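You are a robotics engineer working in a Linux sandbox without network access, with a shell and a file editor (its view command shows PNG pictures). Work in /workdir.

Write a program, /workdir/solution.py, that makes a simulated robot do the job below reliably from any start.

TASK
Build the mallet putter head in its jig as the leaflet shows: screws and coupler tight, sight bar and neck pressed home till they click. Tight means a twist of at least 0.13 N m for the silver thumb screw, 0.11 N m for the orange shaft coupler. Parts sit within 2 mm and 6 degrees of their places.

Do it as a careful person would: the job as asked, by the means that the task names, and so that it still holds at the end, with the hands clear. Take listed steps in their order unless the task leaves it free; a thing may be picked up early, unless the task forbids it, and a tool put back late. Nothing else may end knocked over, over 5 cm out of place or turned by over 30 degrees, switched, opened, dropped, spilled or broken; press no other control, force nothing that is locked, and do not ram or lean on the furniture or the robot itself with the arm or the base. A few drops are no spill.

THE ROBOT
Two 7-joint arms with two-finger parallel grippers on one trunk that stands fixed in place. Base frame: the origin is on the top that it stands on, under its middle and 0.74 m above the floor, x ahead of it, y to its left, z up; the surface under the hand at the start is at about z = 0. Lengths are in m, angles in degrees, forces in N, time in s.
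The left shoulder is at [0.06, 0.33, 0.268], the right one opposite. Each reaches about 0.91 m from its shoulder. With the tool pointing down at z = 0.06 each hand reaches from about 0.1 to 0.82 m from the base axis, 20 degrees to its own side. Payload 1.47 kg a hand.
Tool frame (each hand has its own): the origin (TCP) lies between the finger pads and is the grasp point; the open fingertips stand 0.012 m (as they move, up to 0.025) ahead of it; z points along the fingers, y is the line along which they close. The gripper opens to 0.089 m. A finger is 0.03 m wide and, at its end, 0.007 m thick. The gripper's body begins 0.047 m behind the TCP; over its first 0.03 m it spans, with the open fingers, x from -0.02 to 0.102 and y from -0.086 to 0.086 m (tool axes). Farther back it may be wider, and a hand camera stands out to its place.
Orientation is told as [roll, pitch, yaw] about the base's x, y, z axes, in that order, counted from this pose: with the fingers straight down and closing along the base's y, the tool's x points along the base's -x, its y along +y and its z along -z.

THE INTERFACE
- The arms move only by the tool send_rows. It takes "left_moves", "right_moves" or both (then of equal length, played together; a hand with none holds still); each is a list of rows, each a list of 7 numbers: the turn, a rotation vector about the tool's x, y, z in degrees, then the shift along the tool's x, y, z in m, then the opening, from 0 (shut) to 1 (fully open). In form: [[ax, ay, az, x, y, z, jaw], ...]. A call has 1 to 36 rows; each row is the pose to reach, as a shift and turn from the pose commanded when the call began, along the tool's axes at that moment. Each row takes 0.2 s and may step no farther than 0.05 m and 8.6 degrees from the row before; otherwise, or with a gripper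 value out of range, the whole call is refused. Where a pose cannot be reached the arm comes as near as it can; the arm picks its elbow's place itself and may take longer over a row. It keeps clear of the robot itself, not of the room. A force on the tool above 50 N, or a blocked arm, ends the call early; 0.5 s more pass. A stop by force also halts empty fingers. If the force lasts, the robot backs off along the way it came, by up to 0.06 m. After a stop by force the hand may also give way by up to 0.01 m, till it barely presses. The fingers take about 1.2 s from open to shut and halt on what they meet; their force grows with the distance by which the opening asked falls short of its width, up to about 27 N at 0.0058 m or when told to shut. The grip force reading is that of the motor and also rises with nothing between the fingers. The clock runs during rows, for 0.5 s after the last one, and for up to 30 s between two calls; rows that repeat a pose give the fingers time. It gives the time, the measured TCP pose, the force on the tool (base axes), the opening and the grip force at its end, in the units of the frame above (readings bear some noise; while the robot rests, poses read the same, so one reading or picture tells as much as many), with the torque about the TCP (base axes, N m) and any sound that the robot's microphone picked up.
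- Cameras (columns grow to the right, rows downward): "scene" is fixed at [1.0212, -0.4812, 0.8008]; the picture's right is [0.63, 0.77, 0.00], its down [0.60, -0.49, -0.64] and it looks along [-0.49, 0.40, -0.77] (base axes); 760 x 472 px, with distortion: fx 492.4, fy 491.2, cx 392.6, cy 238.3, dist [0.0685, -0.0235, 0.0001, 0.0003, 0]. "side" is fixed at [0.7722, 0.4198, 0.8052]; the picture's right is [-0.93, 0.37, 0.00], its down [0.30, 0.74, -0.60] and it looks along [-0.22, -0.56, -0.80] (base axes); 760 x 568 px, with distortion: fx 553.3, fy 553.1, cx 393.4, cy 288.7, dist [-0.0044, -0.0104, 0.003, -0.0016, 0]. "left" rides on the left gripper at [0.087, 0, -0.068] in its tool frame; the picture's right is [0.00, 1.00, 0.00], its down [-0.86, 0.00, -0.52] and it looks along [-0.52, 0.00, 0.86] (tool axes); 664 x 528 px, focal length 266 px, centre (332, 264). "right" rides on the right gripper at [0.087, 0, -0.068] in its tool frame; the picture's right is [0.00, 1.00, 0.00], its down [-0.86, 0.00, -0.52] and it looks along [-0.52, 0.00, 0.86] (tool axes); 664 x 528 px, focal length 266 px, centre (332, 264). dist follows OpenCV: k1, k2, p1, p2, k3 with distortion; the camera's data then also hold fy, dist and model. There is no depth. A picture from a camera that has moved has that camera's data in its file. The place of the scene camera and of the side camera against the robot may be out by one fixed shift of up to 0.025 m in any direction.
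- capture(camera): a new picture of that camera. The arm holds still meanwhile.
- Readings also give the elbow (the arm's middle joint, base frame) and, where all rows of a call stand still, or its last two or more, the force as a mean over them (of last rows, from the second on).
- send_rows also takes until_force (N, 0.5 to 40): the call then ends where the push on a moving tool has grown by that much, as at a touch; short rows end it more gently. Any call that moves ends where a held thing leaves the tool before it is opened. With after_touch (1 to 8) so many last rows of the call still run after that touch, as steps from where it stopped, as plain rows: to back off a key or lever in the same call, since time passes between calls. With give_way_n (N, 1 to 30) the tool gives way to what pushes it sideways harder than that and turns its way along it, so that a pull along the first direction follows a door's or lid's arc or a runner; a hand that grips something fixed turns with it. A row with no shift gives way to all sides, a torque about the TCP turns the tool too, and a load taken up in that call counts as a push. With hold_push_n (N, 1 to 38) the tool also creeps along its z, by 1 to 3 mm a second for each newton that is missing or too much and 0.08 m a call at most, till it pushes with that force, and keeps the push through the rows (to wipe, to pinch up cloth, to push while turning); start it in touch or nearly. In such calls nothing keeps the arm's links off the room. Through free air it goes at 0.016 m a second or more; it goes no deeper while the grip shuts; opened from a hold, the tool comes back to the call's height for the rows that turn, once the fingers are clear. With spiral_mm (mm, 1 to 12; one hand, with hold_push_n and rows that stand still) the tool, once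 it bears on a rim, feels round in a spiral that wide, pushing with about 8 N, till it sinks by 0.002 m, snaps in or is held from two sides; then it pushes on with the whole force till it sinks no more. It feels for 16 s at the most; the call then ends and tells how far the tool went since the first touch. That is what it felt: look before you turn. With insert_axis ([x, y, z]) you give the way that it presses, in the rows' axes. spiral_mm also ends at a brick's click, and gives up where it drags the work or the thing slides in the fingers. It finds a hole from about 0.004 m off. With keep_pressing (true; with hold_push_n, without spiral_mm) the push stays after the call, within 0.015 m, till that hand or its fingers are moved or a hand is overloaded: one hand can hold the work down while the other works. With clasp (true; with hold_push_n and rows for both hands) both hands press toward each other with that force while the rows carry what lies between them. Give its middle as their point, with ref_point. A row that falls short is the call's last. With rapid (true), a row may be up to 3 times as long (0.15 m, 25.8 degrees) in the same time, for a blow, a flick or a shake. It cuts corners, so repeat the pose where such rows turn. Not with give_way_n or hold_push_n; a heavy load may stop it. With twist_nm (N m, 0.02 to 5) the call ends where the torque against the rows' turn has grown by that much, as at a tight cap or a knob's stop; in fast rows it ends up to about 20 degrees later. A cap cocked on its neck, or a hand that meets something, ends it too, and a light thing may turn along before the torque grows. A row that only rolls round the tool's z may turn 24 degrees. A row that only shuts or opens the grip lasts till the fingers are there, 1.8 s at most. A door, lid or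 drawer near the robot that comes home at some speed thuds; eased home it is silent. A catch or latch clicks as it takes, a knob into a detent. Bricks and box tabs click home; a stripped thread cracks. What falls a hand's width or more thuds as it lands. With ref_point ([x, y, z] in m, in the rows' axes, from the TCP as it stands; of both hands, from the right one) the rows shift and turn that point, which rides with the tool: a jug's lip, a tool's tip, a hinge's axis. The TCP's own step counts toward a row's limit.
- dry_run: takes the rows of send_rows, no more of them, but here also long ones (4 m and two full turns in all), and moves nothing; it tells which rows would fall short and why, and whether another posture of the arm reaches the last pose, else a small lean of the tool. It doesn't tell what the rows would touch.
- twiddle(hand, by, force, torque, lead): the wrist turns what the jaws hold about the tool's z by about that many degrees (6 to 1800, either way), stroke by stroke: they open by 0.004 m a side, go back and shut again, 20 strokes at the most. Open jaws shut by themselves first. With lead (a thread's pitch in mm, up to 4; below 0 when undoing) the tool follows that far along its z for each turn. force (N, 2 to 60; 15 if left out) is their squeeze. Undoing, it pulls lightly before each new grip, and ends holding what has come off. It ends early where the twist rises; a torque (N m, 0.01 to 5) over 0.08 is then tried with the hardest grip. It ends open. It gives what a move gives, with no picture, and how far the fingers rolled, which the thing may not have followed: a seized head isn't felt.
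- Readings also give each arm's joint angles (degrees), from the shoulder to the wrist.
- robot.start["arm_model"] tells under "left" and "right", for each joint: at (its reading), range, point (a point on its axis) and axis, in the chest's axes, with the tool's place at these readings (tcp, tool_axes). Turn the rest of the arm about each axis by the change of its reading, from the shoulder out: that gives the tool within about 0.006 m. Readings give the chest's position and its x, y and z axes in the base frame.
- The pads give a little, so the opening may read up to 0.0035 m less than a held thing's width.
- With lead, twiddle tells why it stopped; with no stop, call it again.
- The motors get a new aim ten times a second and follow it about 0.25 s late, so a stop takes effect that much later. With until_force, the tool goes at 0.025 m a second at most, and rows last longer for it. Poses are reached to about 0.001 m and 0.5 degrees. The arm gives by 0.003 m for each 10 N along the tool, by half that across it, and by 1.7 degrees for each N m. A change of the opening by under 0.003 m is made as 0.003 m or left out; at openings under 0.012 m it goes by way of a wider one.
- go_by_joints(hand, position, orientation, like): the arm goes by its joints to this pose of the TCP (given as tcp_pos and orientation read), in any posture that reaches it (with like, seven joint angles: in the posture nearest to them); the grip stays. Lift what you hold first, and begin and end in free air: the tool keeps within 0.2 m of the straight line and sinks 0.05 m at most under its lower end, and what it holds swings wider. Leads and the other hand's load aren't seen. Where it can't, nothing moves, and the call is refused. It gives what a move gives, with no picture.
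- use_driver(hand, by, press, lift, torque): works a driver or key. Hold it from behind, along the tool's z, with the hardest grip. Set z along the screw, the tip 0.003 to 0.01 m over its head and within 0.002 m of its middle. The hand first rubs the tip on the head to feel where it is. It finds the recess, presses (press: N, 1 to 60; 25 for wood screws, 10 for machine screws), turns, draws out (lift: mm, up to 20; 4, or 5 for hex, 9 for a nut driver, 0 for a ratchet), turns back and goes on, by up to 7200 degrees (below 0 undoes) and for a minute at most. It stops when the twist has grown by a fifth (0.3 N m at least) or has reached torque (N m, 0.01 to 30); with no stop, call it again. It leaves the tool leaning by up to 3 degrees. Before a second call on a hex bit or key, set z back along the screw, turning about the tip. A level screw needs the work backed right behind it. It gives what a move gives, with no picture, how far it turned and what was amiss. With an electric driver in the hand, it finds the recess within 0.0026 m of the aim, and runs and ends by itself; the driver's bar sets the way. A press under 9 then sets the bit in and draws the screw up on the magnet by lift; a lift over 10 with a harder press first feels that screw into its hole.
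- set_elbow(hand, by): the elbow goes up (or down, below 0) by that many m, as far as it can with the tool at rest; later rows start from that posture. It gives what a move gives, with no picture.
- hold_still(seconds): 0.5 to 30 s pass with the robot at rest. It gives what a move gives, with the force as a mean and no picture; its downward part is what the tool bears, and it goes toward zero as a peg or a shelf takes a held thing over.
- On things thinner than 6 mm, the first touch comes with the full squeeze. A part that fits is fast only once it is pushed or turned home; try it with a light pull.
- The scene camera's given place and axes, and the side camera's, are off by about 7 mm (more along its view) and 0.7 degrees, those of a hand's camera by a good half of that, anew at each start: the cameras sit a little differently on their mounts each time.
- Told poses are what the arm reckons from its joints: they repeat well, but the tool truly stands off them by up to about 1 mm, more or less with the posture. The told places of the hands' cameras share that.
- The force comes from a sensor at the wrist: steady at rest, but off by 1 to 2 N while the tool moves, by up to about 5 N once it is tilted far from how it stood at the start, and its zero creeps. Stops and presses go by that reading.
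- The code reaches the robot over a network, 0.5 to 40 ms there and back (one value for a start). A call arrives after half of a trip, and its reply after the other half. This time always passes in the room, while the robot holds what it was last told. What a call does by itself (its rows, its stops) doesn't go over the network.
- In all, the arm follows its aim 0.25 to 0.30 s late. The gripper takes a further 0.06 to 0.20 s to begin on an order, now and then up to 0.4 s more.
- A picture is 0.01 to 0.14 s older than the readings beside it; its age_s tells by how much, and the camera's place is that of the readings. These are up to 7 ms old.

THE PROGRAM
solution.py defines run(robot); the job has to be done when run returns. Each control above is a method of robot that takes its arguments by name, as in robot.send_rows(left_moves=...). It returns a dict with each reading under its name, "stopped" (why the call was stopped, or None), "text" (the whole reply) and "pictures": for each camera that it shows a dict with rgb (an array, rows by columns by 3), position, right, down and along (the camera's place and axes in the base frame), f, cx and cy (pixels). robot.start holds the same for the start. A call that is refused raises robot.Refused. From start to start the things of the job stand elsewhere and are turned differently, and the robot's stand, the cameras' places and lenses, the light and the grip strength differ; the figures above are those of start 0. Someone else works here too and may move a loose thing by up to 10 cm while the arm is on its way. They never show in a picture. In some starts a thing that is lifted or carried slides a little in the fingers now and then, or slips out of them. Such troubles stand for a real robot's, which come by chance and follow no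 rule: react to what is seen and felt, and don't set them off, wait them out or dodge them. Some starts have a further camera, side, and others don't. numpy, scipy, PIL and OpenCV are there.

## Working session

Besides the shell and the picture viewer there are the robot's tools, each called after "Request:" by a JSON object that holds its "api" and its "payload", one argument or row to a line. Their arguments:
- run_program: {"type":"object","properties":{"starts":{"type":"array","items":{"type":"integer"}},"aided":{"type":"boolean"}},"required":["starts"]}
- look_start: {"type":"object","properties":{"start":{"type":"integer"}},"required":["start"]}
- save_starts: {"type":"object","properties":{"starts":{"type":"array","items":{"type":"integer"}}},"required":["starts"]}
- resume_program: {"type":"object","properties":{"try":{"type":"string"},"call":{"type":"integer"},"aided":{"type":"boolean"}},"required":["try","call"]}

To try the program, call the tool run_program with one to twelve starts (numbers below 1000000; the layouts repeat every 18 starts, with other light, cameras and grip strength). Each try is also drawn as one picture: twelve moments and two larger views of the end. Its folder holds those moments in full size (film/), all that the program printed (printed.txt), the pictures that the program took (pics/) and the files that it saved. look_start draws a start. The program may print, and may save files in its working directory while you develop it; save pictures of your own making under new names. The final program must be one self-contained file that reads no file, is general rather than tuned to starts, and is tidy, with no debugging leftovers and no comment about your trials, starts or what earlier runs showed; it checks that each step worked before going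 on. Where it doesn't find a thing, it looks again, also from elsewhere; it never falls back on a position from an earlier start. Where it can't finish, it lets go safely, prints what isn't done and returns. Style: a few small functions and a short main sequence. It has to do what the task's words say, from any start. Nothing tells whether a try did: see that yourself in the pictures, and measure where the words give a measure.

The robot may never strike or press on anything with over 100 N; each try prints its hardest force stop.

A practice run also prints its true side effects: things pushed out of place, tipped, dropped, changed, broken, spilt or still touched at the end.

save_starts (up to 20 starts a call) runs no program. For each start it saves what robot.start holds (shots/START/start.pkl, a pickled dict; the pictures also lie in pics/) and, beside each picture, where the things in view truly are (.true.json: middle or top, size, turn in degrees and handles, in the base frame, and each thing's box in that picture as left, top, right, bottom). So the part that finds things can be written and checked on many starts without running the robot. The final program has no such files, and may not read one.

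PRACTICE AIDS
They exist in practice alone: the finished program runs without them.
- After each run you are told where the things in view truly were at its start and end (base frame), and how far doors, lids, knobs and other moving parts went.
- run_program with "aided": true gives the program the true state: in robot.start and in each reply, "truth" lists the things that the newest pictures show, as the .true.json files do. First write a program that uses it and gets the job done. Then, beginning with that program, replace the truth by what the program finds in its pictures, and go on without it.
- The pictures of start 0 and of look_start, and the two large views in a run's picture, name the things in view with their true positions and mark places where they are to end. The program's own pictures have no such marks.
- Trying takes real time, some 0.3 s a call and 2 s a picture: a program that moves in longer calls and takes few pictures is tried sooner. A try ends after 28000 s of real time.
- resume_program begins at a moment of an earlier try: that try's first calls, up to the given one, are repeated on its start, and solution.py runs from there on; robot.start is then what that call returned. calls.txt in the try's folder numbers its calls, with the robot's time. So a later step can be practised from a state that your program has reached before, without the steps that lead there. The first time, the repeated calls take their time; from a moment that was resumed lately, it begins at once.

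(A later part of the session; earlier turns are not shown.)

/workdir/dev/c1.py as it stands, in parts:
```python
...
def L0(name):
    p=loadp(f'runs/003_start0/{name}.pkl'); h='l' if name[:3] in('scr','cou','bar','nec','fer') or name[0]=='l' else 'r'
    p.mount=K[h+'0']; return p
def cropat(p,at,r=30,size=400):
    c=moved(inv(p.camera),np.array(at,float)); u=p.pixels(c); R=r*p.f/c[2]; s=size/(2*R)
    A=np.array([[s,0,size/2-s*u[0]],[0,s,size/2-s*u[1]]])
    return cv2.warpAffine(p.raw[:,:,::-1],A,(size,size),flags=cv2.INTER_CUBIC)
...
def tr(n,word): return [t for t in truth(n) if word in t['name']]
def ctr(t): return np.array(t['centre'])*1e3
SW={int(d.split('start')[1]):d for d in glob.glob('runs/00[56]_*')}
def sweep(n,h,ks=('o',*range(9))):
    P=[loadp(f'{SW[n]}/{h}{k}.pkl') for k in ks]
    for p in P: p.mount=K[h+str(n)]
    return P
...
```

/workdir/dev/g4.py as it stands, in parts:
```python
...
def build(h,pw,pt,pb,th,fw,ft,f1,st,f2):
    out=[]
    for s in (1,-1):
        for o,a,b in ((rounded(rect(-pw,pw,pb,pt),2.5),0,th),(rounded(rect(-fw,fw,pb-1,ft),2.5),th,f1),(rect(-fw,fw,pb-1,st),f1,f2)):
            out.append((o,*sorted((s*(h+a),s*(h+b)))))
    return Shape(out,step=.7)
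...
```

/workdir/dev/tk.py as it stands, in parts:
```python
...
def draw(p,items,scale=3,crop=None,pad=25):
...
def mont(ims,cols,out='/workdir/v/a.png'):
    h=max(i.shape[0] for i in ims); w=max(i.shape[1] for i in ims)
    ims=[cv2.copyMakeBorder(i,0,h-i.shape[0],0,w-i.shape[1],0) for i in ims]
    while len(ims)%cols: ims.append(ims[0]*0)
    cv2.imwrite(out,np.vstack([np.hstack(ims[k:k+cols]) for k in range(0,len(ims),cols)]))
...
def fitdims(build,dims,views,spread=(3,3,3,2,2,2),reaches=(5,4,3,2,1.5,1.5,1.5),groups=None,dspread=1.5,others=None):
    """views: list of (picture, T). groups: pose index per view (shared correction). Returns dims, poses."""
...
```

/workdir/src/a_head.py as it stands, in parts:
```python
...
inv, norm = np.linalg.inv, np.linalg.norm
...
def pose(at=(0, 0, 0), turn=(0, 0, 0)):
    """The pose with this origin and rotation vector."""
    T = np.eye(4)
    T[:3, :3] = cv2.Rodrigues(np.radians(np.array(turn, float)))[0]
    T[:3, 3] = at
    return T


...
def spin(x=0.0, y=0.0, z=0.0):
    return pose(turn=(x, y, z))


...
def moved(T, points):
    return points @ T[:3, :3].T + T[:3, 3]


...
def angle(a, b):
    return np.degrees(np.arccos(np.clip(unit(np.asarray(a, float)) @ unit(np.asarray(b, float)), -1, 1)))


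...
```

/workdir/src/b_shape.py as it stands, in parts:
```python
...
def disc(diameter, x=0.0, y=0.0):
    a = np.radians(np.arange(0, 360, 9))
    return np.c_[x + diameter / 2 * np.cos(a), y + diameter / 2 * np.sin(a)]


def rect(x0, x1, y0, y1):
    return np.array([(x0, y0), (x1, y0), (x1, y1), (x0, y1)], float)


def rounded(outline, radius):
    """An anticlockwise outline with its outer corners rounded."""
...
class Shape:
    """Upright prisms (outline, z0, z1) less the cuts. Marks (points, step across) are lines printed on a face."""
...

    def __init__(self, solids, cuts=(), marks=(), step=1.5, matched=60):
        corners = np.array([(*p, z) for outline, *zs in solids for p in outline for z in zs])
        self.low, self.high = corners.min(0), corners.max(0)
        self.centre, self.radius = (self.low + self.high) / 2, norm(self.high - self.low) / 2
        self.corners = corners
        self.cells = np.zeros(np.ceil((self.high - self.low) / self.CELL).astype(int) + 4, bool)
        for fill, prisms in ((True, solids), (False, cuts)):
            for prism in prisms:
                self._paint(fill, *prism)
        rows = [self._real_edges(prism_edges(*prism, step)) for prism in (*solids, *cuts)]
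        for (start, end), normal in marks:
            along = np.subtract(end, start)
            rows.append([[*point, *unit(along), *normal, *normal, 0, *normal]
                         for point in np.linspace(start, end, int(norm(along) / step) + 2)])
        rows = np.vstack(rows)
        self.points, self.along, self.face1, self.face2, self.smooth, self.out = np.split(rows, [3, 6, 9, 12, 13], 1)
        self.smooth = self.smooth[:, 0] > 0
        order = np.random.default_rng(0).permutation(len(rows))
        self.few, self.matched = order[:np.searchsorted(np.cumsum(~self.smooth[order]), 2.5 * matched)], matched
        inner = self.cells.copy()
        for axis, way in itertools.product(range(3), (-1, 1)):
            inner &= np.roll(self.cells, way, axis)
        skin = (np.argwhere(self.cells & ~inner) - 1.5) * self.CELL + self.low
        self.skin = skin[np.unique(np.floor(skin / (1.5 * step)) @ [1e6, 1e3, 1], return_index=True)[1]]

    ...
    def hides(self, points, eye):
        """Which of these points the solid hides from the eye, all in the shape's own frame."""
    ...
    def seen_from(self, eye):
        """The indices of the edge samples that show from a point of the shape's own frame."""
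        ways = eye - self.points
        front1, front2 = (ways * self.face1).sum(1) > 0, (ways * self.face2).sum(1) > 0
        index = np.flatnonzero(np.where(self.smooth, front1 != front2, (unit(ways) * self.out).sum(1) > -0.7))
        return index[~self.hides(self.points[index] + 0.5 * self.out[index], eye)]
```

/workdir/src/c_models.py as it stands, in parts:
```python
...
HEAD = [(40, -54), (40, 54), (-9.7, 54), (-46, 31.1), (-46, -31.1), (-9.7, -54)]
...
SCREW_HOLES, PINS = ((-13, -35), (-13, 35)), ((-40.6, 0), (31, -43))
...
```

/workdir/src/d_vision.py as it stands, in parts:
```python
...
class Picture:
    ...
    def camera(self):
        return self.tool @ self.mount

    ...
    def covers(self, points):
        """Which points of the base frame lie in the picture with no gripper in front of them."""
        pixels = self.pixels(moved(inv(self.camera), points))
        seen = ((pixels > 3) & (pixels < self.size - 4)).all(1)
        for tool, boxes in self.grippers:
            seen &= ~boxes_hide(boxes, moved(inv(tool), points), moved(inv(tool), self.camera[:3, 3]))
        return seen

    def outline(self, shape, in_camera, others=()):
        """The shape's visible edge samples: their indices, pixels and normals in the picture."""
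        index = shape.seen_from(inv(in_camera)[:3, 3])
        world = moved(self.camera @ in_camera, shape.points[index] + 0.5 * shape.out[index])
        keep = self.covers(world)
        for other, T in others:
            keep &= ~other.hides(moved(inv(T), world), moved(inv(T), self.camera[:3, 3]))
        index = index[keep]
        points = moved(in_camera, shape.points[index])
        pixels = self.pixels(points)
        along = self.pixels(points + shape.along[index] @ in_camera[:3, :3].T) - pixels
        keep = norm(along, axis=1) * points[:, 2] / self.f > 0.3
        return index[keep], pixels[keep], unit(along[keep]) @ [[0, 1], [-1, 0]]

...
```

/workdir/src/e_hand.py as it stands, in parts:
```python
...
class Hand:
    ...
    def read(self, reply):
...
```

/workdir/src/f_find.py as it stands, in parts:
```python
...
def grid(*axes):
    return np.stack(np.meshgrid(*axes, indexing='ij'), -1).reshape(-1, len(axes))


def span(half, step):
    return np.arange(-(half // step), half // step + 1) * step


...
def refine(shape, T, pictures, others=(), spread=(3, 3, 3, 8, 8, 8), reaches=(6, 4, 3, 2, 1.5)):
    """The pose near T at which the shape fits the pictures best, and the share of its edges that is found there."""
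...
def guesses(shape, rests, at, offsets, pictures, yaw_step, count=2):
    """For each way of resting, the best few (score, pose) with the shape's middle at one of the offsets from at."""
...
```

View /workdir/v/a.png

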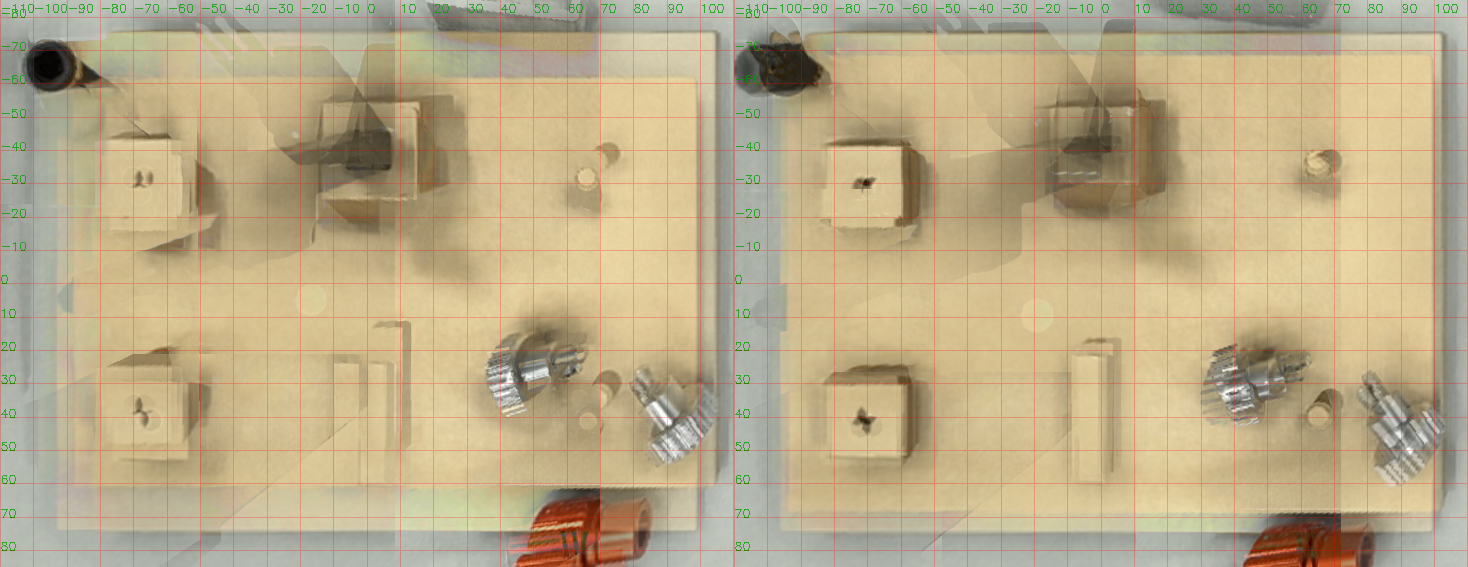

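View /workdir/v/b.png

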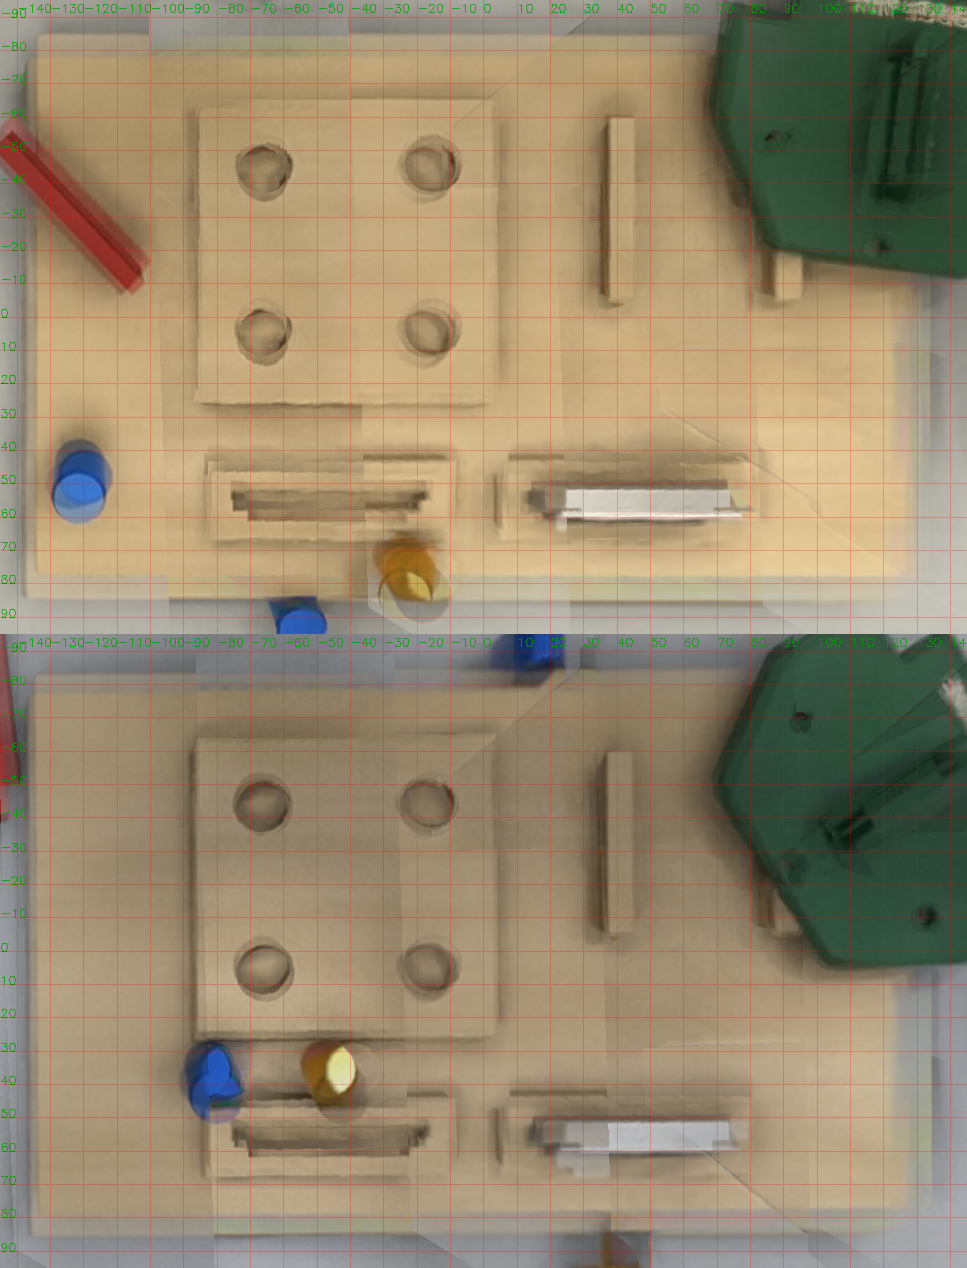

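```bash
cd /workdir; cat > dev/f1.py <<'E'
exec(open('/workdir/dev/c1.py').read())
def cbox(x,y,a,b): return rect(x-a/2,x+a/2,y-b/2,y+b/2)
def nb(w,d,t,b1x,b2x,by,bs,bh,hx,hs,hs2,hh,r0,r1,rw,rh,p1x,p2x,py,pd,ph):
    return Shape([(cbox(0,0,d,w),0,t),(cbox(b1x,by,bs,bs),t,bh),(cbox(b2x,by,bs,bs),t,bh),(cbox(hx,0,hs,hs2),t,hh),(rect(r0,r1,-rw/2,rw/2),t,rh),(disc(pd,p1x,py),t,ph),(disc(pd,p2x,py),t,ph)],step=2)
d=dict(w=200,d=150,t=9,b1x=-30,b2x=40,by=-70,bs=24,bh=19,hx=-40,hs=28,hs2=28,hh=24,r0=20,r1=60,rw=8,rh=13,p1x=-32,p2x=42,py=66,pd=7,ph=22)
V=[];G=[]
for g,n in enumerate((10,4,12,17)):
    t=tr(n,'neck board')[0]; T=pose((*ctr(t)[:2],-.5),(0,0,t['yaw']-90))
    for p in sweep(n,'l',range(2,7)): V.append((p,T)); G.append(g)
d,Ts,X=fitdims(nb,d,V,groups=G,spread=(2,2,.5,.2,.2,1)); print(X)
S=nb(**d); ims=[draw(V[k][0],[(S,Ts[k])],1.2) for k in (1,7)]
def wb(w,d,t,x0,x1,y0,y1,th,r0,r1,ra,rb,rw,rh,s0,s1,sa,sb,sl,sh):
    return Shape([(cbox(0,0,d,w),0,t),(rect(x0,x1,y0,y1),t,th),*((rect(r0,r1,y-rw/2,y+rw/2),t,rh) for y in (ra,rb)),*((rect(s0,s1,y-sl/2,y+sl/2),t,sh) for y in (sa,sb))],step=2.5)
d=dict(w=270,d=170,t=9,x0=-64,x1=26,y0=-86,y1=4,th=15,r0=-60,r1=-4,ra=41,rb=91,rw=8,rh=16,s0=45,s1=66,sa=-45,sb=44,sl=74,sh=13)
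V=[];G=[]
for g,n in enumerate((10,4,12,17)):
    t=tr(n,'weight board')[0]; T=pose((*ctr(t)[:2],-.5),(0,0,t['yaw']-90))
    for p in sweep(n,'r',range(2,8)): V.append((p,T)); G.append(g)
d,Ts,X=fitdims(wb,d,V,groups=G,spread=(2,2,.5,.2,.2,1)); print(X)
S=wb(**d); ims+=[draw(V[k][0],[(S,Ts[k])],1.2) for k in (2,9)]
mont(ims,2)
E
time python3 dev/f1.py
```

```text
found 0.544 w=199.24(0.07) d=149.10(0.07) t=8.34(0.21) b1x=-30.28(0.08) b2x=39.83(0.09) by=-69.96(0.06) bs=23.81(0.07) bh=19.34(0.23) hx=-40.18(0.09) hs=28.15(0.15) hs2=28.00(0.13) hh=23.55(0.26) r0=19.78(0.30) r1=60.19(0.34) rw=6.44(0.22) rh=13.06(0.34) p1x=-34.29(0.20) p2x=41.27(0.25) py=64.84(0.11) pd=7.09(0.18) ph=20.16(0.52)
[[ 0.17  0.46 -0.44 -0.07  0.05  0.01]
 [ 0.11 -0.23 -0.45 -0.08 -0.01  0.12]
 [ 0.57  0.1   0.3  -0.17  0.    0.07]
 [-0.54 -0.65  0.09 -0.15  0.21 -0.41]]
found 0.531 w=269.23(0.08) d=169.41(0.07) t=8.11(0.23) x0=-64.71(0.08) x1=24.80(0.07) y0=-84.74(0.08) y1=4.60(0.07) th=12.61(0.24) r0=-60.15(0.25) r1=-5.33(0.14) ra=42.00(0.07) rb=92.08(0.09) rw=7.51(0.08) rh=14.86(0.26) s0=46.20(0.06) s1=66.60(0.07) sa=-45.18(0.11) sb=45.02(0.09) sl=73.52(0.13) sh=12.19(0.24)
[[ 0.23  0.88 -0.98  0.01 -0.12  0.48]
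 [-0.18 -0.27 -0.37  0.22  0.15 -0.04]
 [ 0.16 -0.65  0.11 -0.02  0.1   0.47]
 [-0.03 -0.01  0.05  0.1   0.08  0.  ]]
real	0m15.595s
user	0m29.535s
sys	0m0.901s
```

```bash
cd /workdir; cat > dev/t.py <<'E'
exec(open('/workdir/dev/c1.py').read())
ims=[]
def best(n,h,at,k=1):
    P=[p for p in sweep(n,h,range(9)) if p.covers(at[None]+span(25,25)[:,None]*[1,1,0]).all()]
    return sorted(P,key=lambda p:norm(p.camera[:3,3]-at))[:k]
def lab(im,s): cv2.putText(im,s,(3,14),0,.5,(0,0,255),1); return im
cnt={}
for n in SW:
    for w,h in (('putter weight','r'),('ferrule','l')):
        for t in tr(n,w):
            if 'board' in t['name']: continue
            key=(t['name'],t['tilt']//45); cnt[key]=cnt.get(key,0)+1
            if cnt[key]<=3:
                for p in best(n,h,ctr(t)): ims.append((key,lab(cropat(p,ctr(t),18,200),f"{n} {t['tilt']}")))
print(cnt)
mont([i for k,i in sorted(ims,key=lambda a:a[0])],8)
ims=[]
for n in SW:
    t=tr(n,'insert')[0]; at=ctr(t); P=[p for p in sweep(n,'r',range(9)) if p.covers(at[None]+span(25,25)[:,None]*[1,1,0]).all()]
    face=np.array([np.sin(np.radians(t['yaw'])),-np.cos(np.radians(t['yaw'])),0])*(1 if t['tilt']<90 else 1)
    P=sorted(P,key=lambda p:(p.camera[:3,3]-at)@face/norm(p.camera[:3,3]-at)**2)
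    if t['tilt']>10 or n in(4,):
        for p in (P[0],P[-1]): ims.append(lab(cropat(p,at,36,390),f"{n} {t['tilt']}"))
mont(ims,4,'v/b.png')
E
python3 dev/t.py
```

```text
{('gold putter weight', 0): 17, ('gold putter weight', 4): 4, ('blue putter weight', 0): 16, ('blue putter weight', 2): 4, ('black ferrule', 0): 8, ('black ferrule', 2): 3, ('blue putter weight', 4): 2, ('gold putter weight', 2): 1}
```

View /workdir/v/a.png

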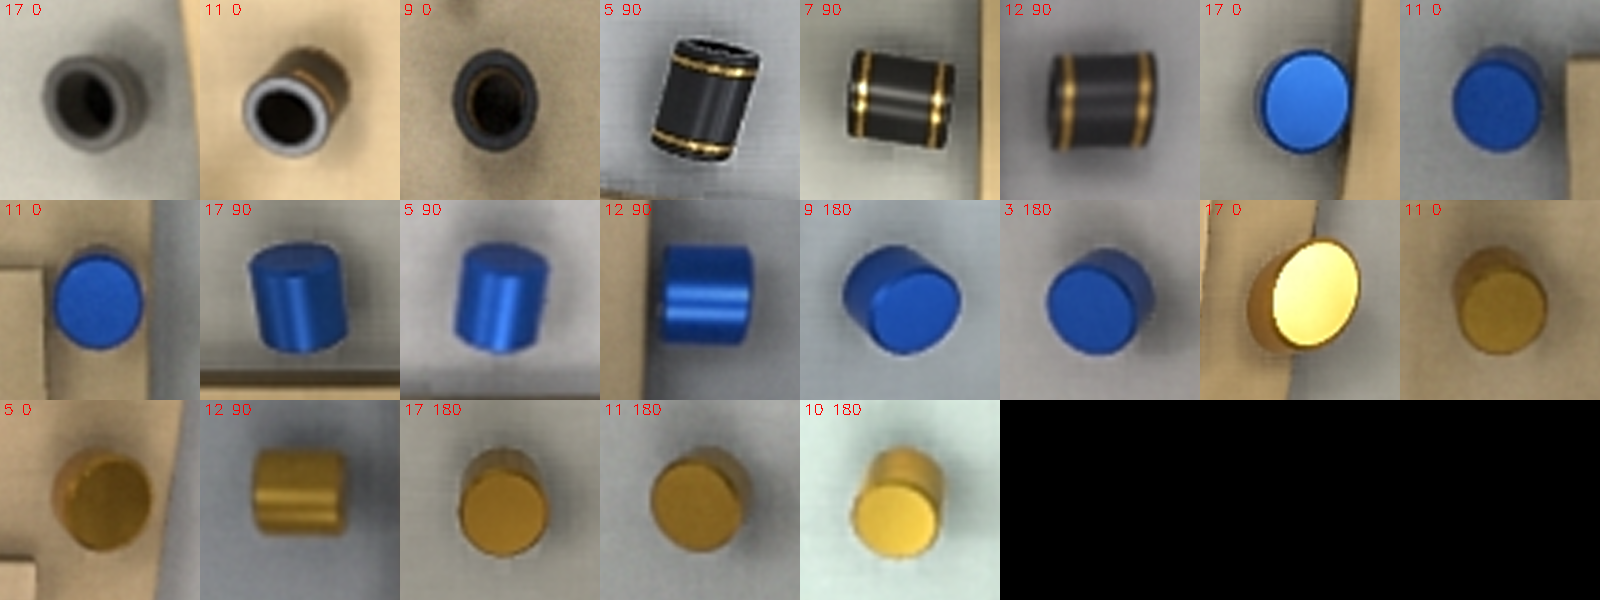

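View /workdir/v/b.png

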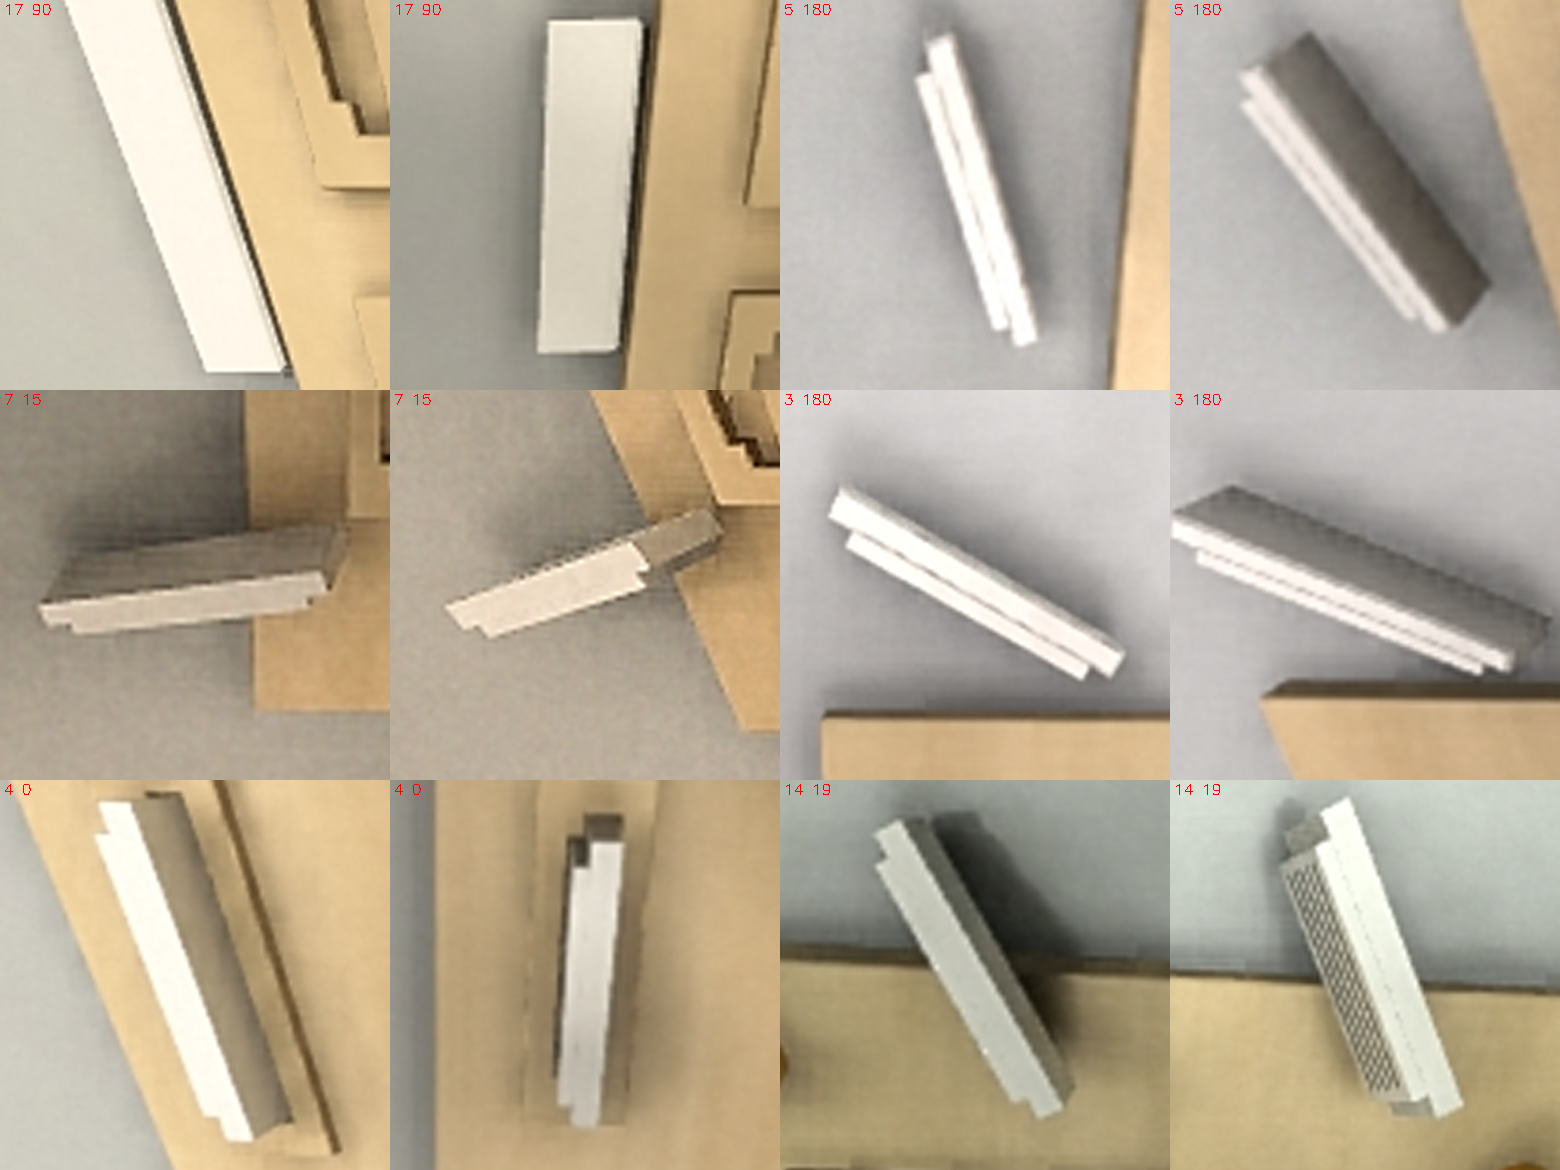

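```bash
cd /workdir; cat > dev/f2.py <<'E'
exec(open('/workdir/dev/c1.py').read())
def cbox(x,y,a,b): return rect(x-a/2,x+a/2,y-b/2,y+b/2)
def views(n,h,at,k=3,r=25):
    P=sweep(n,h,range(9)) if n else [L0(f.split('/')[-1][:-4]) for f in glob.glob('runs/003_start0/*.pkl') if (f.split('/')[-1][:3] in('scr','cou','bar','nec','fer'))==(h=='l') and f.split('/')[-1][0]!='l']
    P=[p for p in P if p.covers(at[None]+span(r,r)[:,None]*[1,1,0]).all()]
    return sorted(P,key=lambda p:norm(p.camera[:3,3]-at))[:k]
def locate(S,t,P,rests):
    G=sorted(guesses(S,rests,ctr(t),grid(span(3,1),span(3,1),[0]),P,6),key=lambda g:-g[0])[:3]
    return max((refine(S,T,P) for s,T in G),key=lambda f:f[1])
def go(build,d,word,h,starts,restsf,ok=lambda t:True,k=3,show=2,crop=45):
    S=build(**d); V=[];G=[];g=0
    for n in starts:
        for t in tr(n,word):
            if 'board' in t['name'] or not ok(t): continue
            P=views(n,h,ctr(t),k); T,s=locate(S,t,P,restsf(t)); print(n,round(s,2),moved(T,S.centre)-ctr(t),round(angle(T[:3,2],(0,0,1))),t['tilt'],end=' | ')
            for p in P: V.append((p,T)); G.append(g)
            g+=1
    print(); d,Ts,X=fitdims(build,d,V,groups=G,spread=(1,1,1,1,1,1)); S=build(**d)
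    return [cv2.resize(draw(V[k][0],[(S,Ts[k])],5,crop),(400,400),interpolation=cv2.INTER_AREA) for k in (0,len(V)//2)]
E
cat > dev/t.py <<'E'
exec(open('/workdir/dev/f2.py').read())
ims=[]
tl=lambda t:[spin(y=t['tilt'])]
ims+=go(lambda D,h:Shape([(disc(D),0,h)],step=1),dict(D=16,h=16),'putter weight','r',(0,5,12,9),tl,crop=30)
ims+=go(lambda D,h,b:Shape([(disc(D),0,h)],[(disc(b),0,h)],step=1),dict(D=15,h=18,b=10),'ferrule','l',(0,5,7,11,9),tl,crop=30)
ims+=go(lambda a,b,c,z1,z2,z3:Shape([(disc(a),0,z1),(disc(b),z1,z2),(disc(c),z2,z3)],step=1),dict(a=4.5,b=9,c=19,z1=9,z2=18,z3=27),'screw','l',(0,10,11,12,14),tl,crop=35)
ims+=go(lambda a,c,z1,z3,b:Shape([(disc(a),0,z1),(disc(c),z1,z3)],[(disc(b),0,10)],step=1),dict(a=14.5,c=19,z1=15,z3=34,b=9),'coupler','l',(0,4,10,11,12,14),tl,crop=40)
ims+=go(lambda t,l,h:Shape([(cbox(0,0,t,l),0,h)]),dict(t=5,l=58,h=16),'damper','r',(0,4,10,11,9),tl,crop=70)
ims+=go(lambda t,l,h,f,l2:Shape([(cbox(0,0,t,l),0,h),(rect(t/2,f,-l2/2,l2/2),0,h)]),dict(t=5,l=58,h=16,f=5.5,l2=48),'insert','r',(0,4,10,11,9),tl,crop=70)
ims+=go(lambda w,l,h,gw,gl,gh:Shape([(cbox(0,0,l,w),0,h)],[(cbox(0,0,gl,gw),0,gh)]),dict(w=18,l=50,h=12,gw=10,gl=42,gh=8),'bar','l',(0,4,10,3,9),tl,crop=60)
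def neck(pa,pb,z1,z2,x1,ox,cd,z3,sd,z4,td,z5): return Shape([(cbox(0,0,pa,pb),13,z1),(rect(-pa/2,x1,-pb/2,pb/2),z1,z2),(disc(cd,ox),z2,z3),(disc(sd,ox),z3,z4),(disc(td,ox),z4,z5)],step=1)
S=neck(12,14,38,48,19,12,13,51,9,70,8,79)
import copy
def nk(t): return [np.eye(4)]
_c=ctr
def ctr(t): return _c(t)+([0,0,6.5] if 'gray' in t['name'] else 0)
ims+=go(neck,dict(pa=12,pb=14,z1=38,z2=48,x1=19,ox=12,cd=13,z3=51,sd=9,z4=70,td=8,z5=79),'gray','l',(0,4,10,3,9,12),nk,k=4,crop=70)
mont(ims,4)
E
time python3 dev/t.py
```

```text
0 0.37 [ 0.58 -0.88 -1.09] 3 0 | 0 0.41 [ 0.52 -0.43  0.01] 2 0 | 0 0.48 [ 2.07 -0.55 -1.89] 3 0 | 0 0.5 [ 0.18 -0.06 -2.07] 4 0 | 5 0.51 [-0.01  0.   -1.54] 4 0 | 5 0.55 [-0.11 -0.41  0.55] 1 0 | 5 0.45 [-0.55  0.17 -1.08] 92 90 | 5 0.56 [ 0.16 -0.11  1.08] 3 0 | 12 0.48 [-0.05 -1.32 -0.19] 94 90 | 12 0.47 [ 0.36 -0.98 -0.4 ] 7 0 | 12 0.48 [ 0.96 -1.01 -0.29] 98 90 | 12 0.47 [-0.18 -0.68  0.98] 1 0 | 9 0.63 [-0.92  0.94 -2.51] 3 0 | 9 0.57 [-0.39  0.48 -0.26] 1 0 | 9 0.59 [ 0.18  0.73 -2.48] 2 0 | 9 0.61 [-1.    0.83 -2.74] 176 180 | 
found 0.61 D=15.30(0.05) h=15.72(0.13)
0 0.49 [ 0.87 -0.52  0.11] 3 0 | 5 0.6 [0.6  0.14 0.28] 90 90 | 7 0.67 [ 0.13 -0.19 -1.09] 91 90 | 11 0.53 [-0.52 -0.23 -1.36] 2 0 | 9 0.58 [-0.89 -0.9  -1.42] 3 0 | 
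found 0.658 D=14.38(0.09) h=17.96(0.16) b=9.76(0.19)
0 0.34 [ 0.16  0.46 -0.17] 98 97 | 0 0.39 [ 0.67 -0.64  0.34] 97 97 | 10 0.42 [-0.47  0.63 -0.96] 97 97 | 10 0.43 [-0.27  0.57 -0.48] 99 97 | 11 0.34 [-0.78  0.11 -0.54] 98 97 | 11 0.38 [-1.32  0.04 -1.06] 98 97 | 12 0.34 [-0.65  0.04 -0.8 ] 94 97 | 12 0.34 [ 1.14 -0.44 -0.32] 97 97 | 14 0.41 [-0.35  0.28 -1.09] 62 66 | 14 0.4 [ 0.78 -0.13 -0.12] 98 97 | 
found 0.418 a=4.48(0.15) b=9.56(0.13) c=19.48(0.11) z1=8.91(0.18) z2=18.36(0.17) z3=26.14(0.17)
0 0.56 [-0.28 -0.04 -0.56] 90 90 | 4 0.49 [ 0.41  0.12 -1.22] 92 90 | 10 0.6 [-0.03  0.94 -0.81] 91 90 | 11 0.58 [-0.46 -0.01 -1.34] 91 90 | 12 0.49 [ 0.63 -0.15  0.11] 87 90 | 14 0.53 [ 0.44  0.47 -0.92] 90 90 | 
found 0.616 a=14.13(0.10) c=18.97(0.09) z1=16.02(0.12) z3=33.37(0.12) b=8.61(0.31)
0 0.59 [ 0.94  0.03 -0.98] 2 0 | 4 0.64 [-0.8  -0.01 -1.88] 1 0 | 10 0.75 [ 0.07  0.73 -2.14] 1 0 | 11 0.74 [ 0.24  0.49 -0.64] 2 0 | 9 0.68 [-0.99  0.78 -1.3 ] 3 0 | 
found 0.76 t=4.95(0.07) l=57.89(0.16) h=15.00(0.17)
0 0.49 [ 0.58  0.2  -0.58] 0 0 | 4 0.58 [ 0.58  0.64 -1.28] 6 0 | 10 0.54 [ 0.65  0.8  -1.28] 1 0 | 11 0.55 [ 0.85 -0.09 -0.4 ] 6 0 | 9 0.71 [-0.01  0.93 -1.17] 0 0 | 
found 0.618 t=5.23(0.13) l=58.15(0.19) h=15.27(0.24) f=5.46(0.08) l2=48.65(0.24)
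0 0.66 [-0.75  0.72 -1.15] 1 0 | 4 0.59 [ 0.77  0.03 -0.42] 2 0 | 10 0.46 [-0.99  0.58 -1.33] 176 180 | 3 0.47 [ 0.16 -0.45 -0.39] 178 180 | 9 0.56 [-0.86 -0.4  -0.91] 2 0 | 
found 0.654 w=17.80(0.07) l=49.87(0.16) h=11.45(0.25) gw=12.65(0.15) gl=44.82(0.27) gh=9.28(0.42)
0 0.47 [ 1.12 -0.08 -0.64] 2 0 | 4 0.44 [ 0.03 -0.36  0.39] 1 0 | 10 0.5 [-0.33 -0.07 -0.23] 0 0 | 3 0.51 [-0.25 -0.15 -0.38] 0 0 | 9 0.43 [-1.   -0.55 -0.36] 2 0 | 12 0.43 [ 0.18 -0.31  0.45] 0 0 | 
found 0.539 pa=11.46(0.10) pb=13.37(0.09) z1=38.00(0.23) z2=45.77(0.19) x1=18.42(0.13) ox=11.94(0.11) cd=13.07(0.13) z3=50.60(0.22) sd=8.63(0.09) z4=70.00(1.50) td=7.86(0.11) z5=79.03(0.22)
real	0m14.833s
user	0m18.643s
sys	0m0.400s
```

View /workdir/v/a.png

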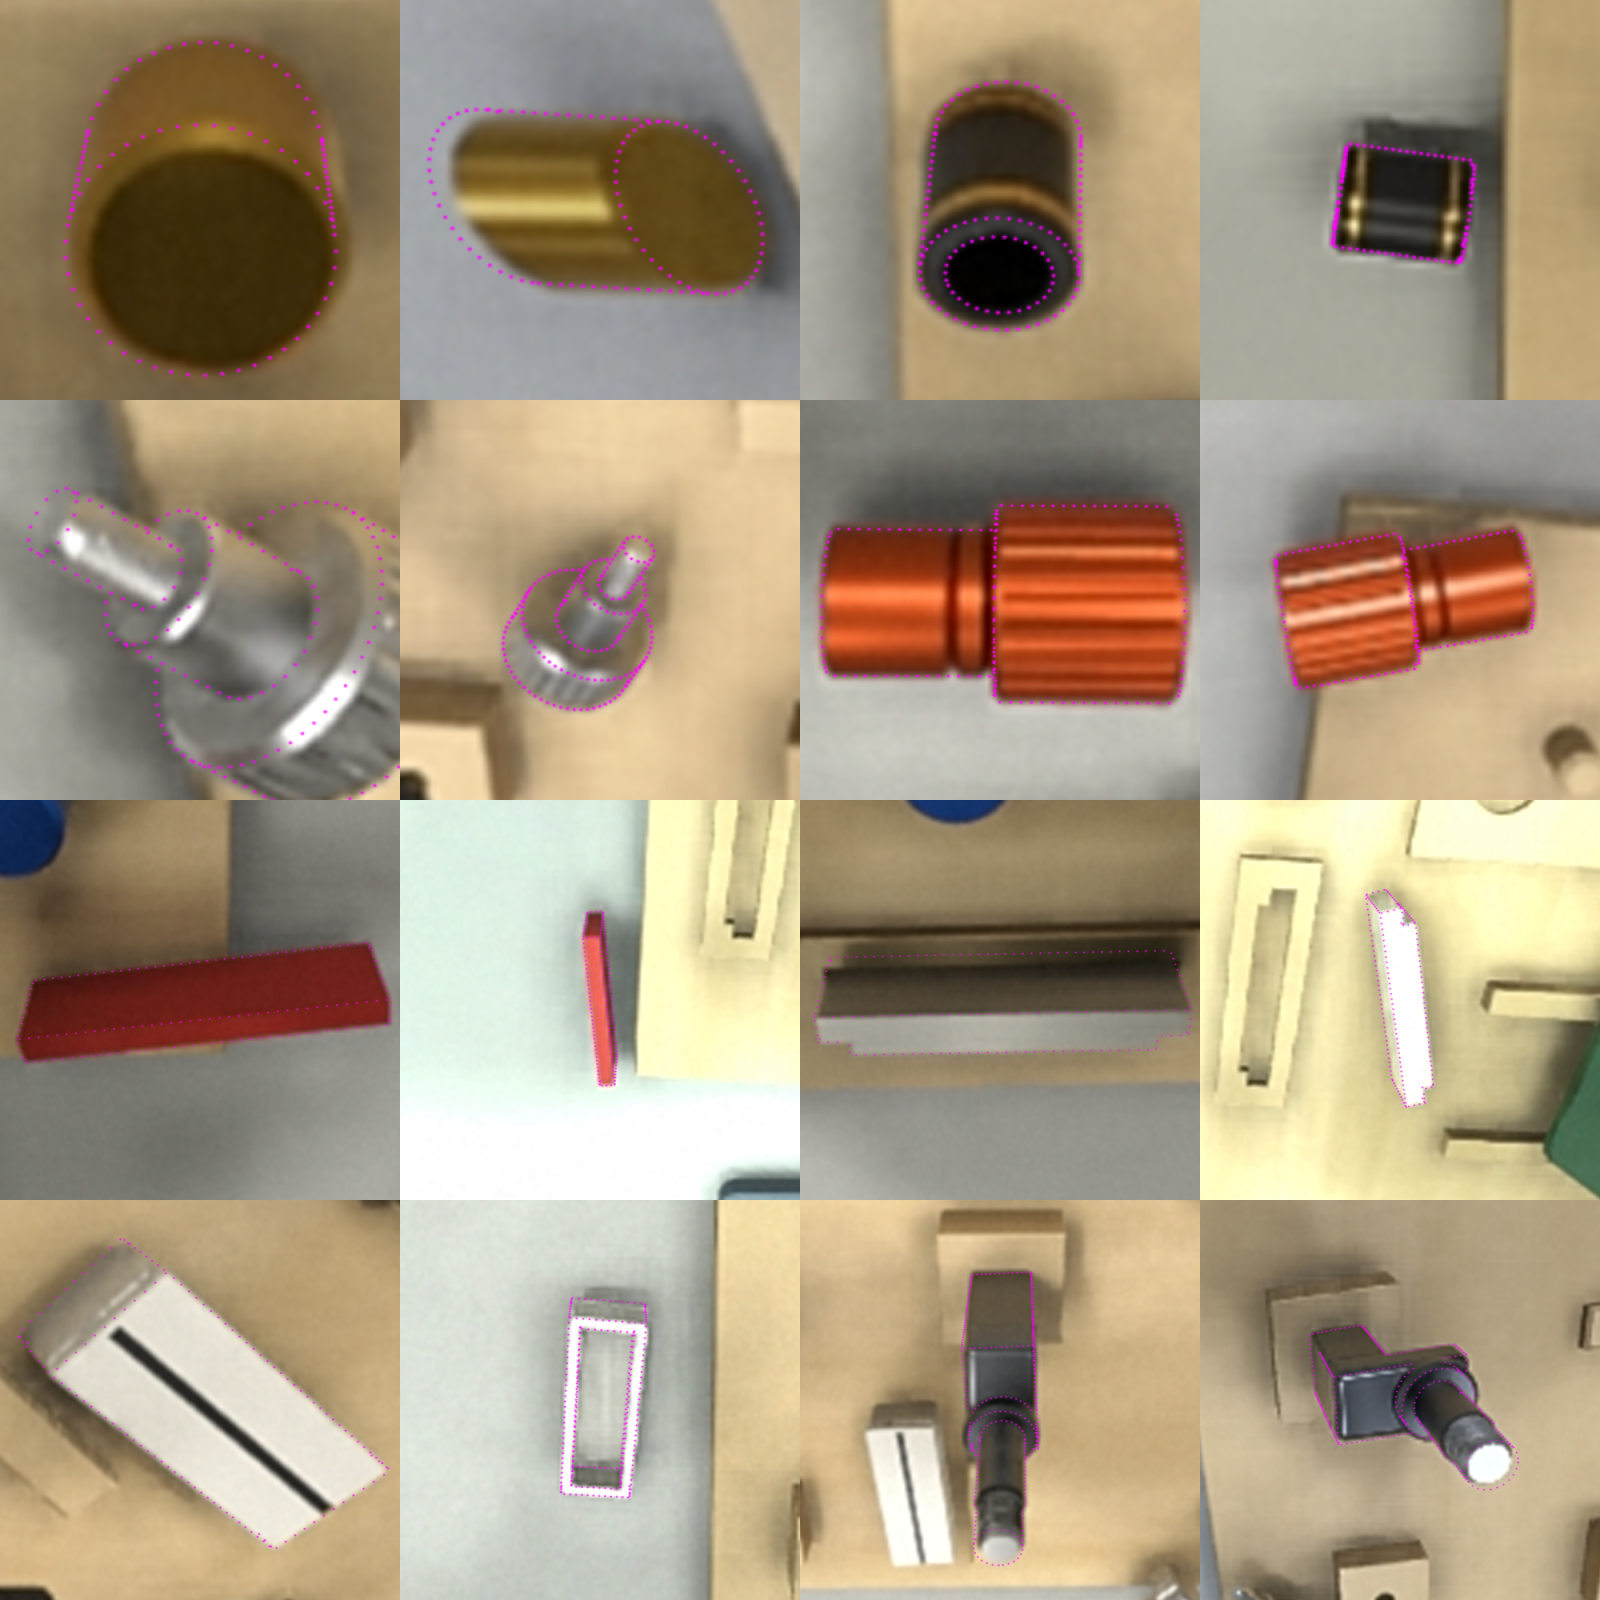

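```bash
cd /workdir; python3 - <<'E'
s=open('src/b_shape.py').read()
s=s.replace("def __init__(self, solids, cuts=(), marks=(), step=1.5, matched=60):","def __init__(self, solids, cuts=(), marks=(), step=1.5, matched=60, bevel=0.0):")
s=s.replace("""        self.smooth = self.smooth[:, 0] > 0
""","""        self.smooth = self.smooth[:, 0] > 0
        self.lifted = self.points + 0.5 * self.out
        self.points -= 0.7 * bevel * self.out * ((self.face1 * self.out).sum(1, keepdims=True) < 0.9)
""")
s=s.replace("self.hides(self.points[index] + 0.5 * self.out[index], eye)","self.hides(self.lifted[index], eye)")
open('src/b_shape.py','w').write(s)
s=open('src/d_vision.py').read()
s=s.replace("shape.points[index] + 0.5 * shape.out[index]","shape.lifted[index]")
open('src/d_vision.py','w').write(s)
E
cat > dev/t.py <<'E'
exec(open('/workdir/dev/f2.py').read())
def crown(sx,sy,t,nx,ny,r0,r1,rw,rh,hs,hp,px,qx,qy):
    return Shape([(rounded(HEAD,5)*[1+sx/43,1+sy/54],0,t),(rect(r0,r1,-rw/2,rw/2),t,rh)],[(rect(nx,45,ny,60),0,t),*((disc(hs,*a),0,t) for a in SCREW_HOLES),(disc(hp,px,0),0,t),(disc(hp,qx,qy),0,t)])
rests=lambda t:[spin(*(t['tilt']*np.array([np.cos(a),np.sin(a)]))) for a in np.radians(np.arange(0,360,45 if t['tilt'] else 360))]
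ims=go(crown,dict(sx=0,sy=0,t=4,nx=22,ny=34,r0=-33,r1=11,rw=11,rh=13,hs=5.6,hp=5,px=-40.6,qx=31,qy=-43),'crown','r',(0,4,10,11,12,9),rests,crop=110)
tl=lambda t:[spin(y=t['tilt'])]
for b in (.4,.8,1.2):
    ims+=go(lambda D,h:Shape([(disc(D),0,h)],step=1,bevel=b),dict(D=16,h=16),'putter weight','r',(0,5,12,9),tl,crop=30)
mont(ims,4)
E
time python3 dev/t.py | grep -v '^0 0.[345]'
```

```text
found 0.587 sx=-0.11(0.04) sy=-0.15(0.05) t=3.17(0.14) nx=22.39(0.11) ny=33.37(0.11) r0=-32.33(0.27) r1=11.01(0.27) rw=11.60(0.10) rh=11.26(0.17) hs=6.07(0.19) hp=5.78(0.19) px=-40.66(0.19) qx=31.03(0.18) qy=-43.06(0.18)
found 0.636 D=15.37(0.05) h=15.38(0.12)
found 0.639 D=15.44(0.06) h=15.86(0.11)
found 0.626 D=15.62(0.06) h=16.20(0.11)
real	0m12.399s
user	0m14.266s
sys	0m0.412s
```

View /workdir/v/a.png

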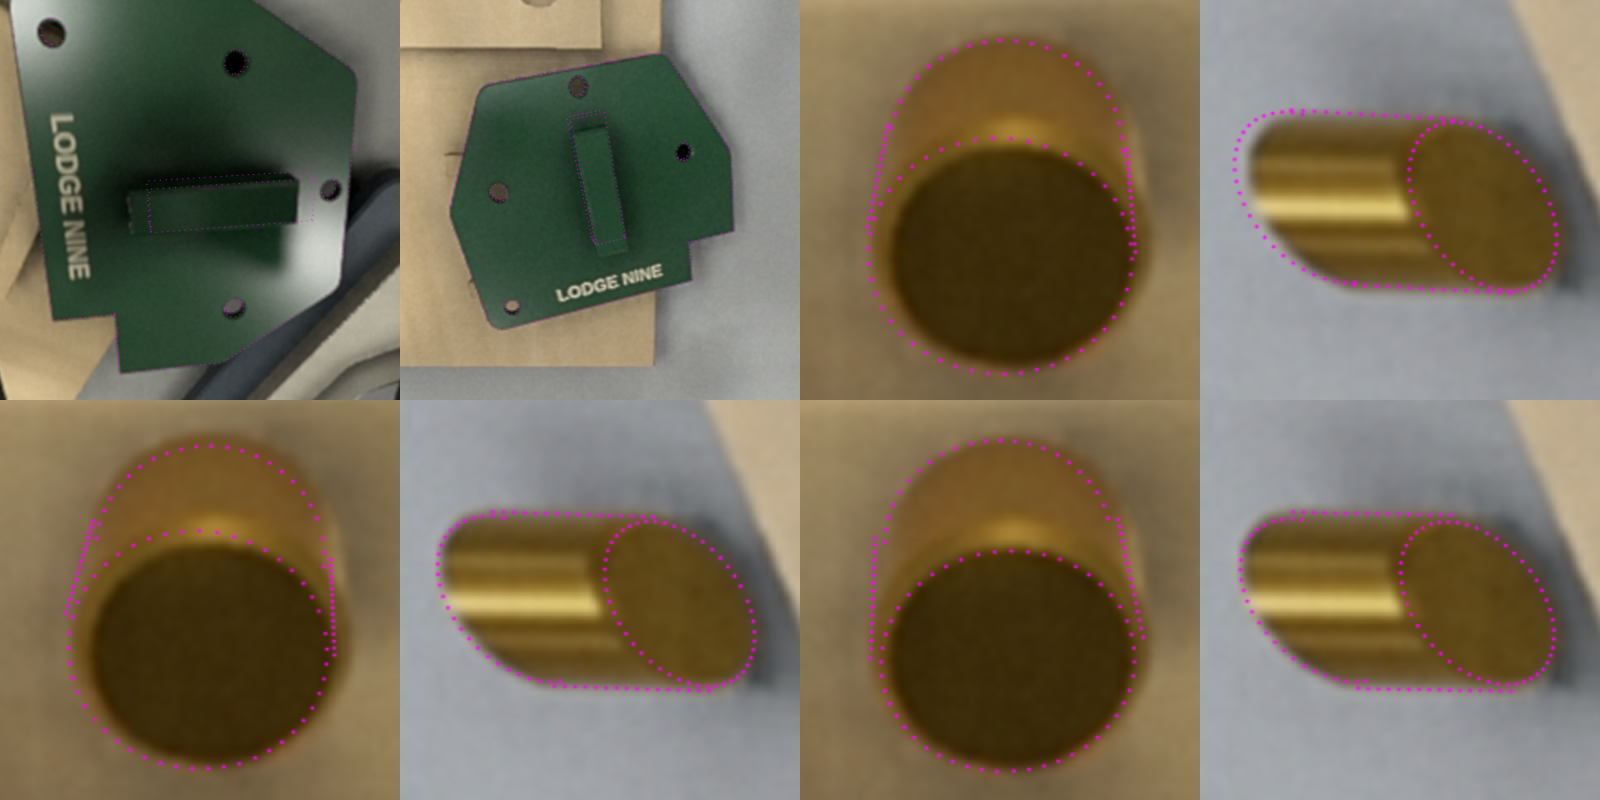

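```bash
cd /workdir; sed -i 's/r0=-33,r1=11,rw=11,rh=13,hs=5.6,hp=5,/r0=-28,r1=16,rw=11.6,rh=12,hs=6,hp=5.8,/; /^for b in/,/ims+=/d' dev/t.py; python3 dev/t.py; sed -n 1,200p runs/002_start0/calls.txt | head -5; ls runs/002_start0 runs/006_start3 | head -60
```

```text
0 0.51 [ 0.92 -0.07 -1.86] 14 13 | 4 0.58 [ 0.06 -0.36 -1.79] 4 3 | 10 0.61 [ 0.7   0.9  -2.84] 11 11 | 11 0.6 [ 0.76 -0.31 -1.39] 16 16 | 12 0.56 [-0.09 -0.49 -1.79] 4 3 | 9 0.59 [-0.99  0.66 -2.12] 0 0 | 
found 0.615 sx=-0.11(0.04) sy=-0.17(0.05) t=3.16(0.14) nx=22.39(0.11) ny=33.35(0.11) r0=-28.00(0.14) r1=15.82(0.13) rw=11.62(0.10) rh=11.27(0.16) hs=6.12(0.18) hp=5.88(0.20) px=-40.67(0.18) qx=31.04(0.18) qy=-43.07(0.18)
1 2.2 s send_rows
2 5.1 s send_rows
3 8.1 s send_rows
4 8.1 s capture
5 9.5 s send_rows
runs/002_start0:
a0.pkl
calls.txt
film
film.png
j0.pkl
j1.pkl
j2.pkl
j3.pkl
l0.pkl
l1.pkl
l2.pkl
l3.pkl
l4.pkl
l5.pkl
pics
printed.txt
solution.py

runs/006_start3:
calls.txt
film
film.png
l0.pkl
l1.pkl
l2.pkl
l3.pkl
l4.pkl
l5.pkl
l6.pkl
l7.pkl
l8.pkl
lo.pkl
pics
printed.txt
r0.pkl
r1.pkl
r2.pkl
r3.pkl
r4.pkl
r5.pkl
r6.pkl
r7.pkl
r8.pkl
ro.pkl
solution.py
```

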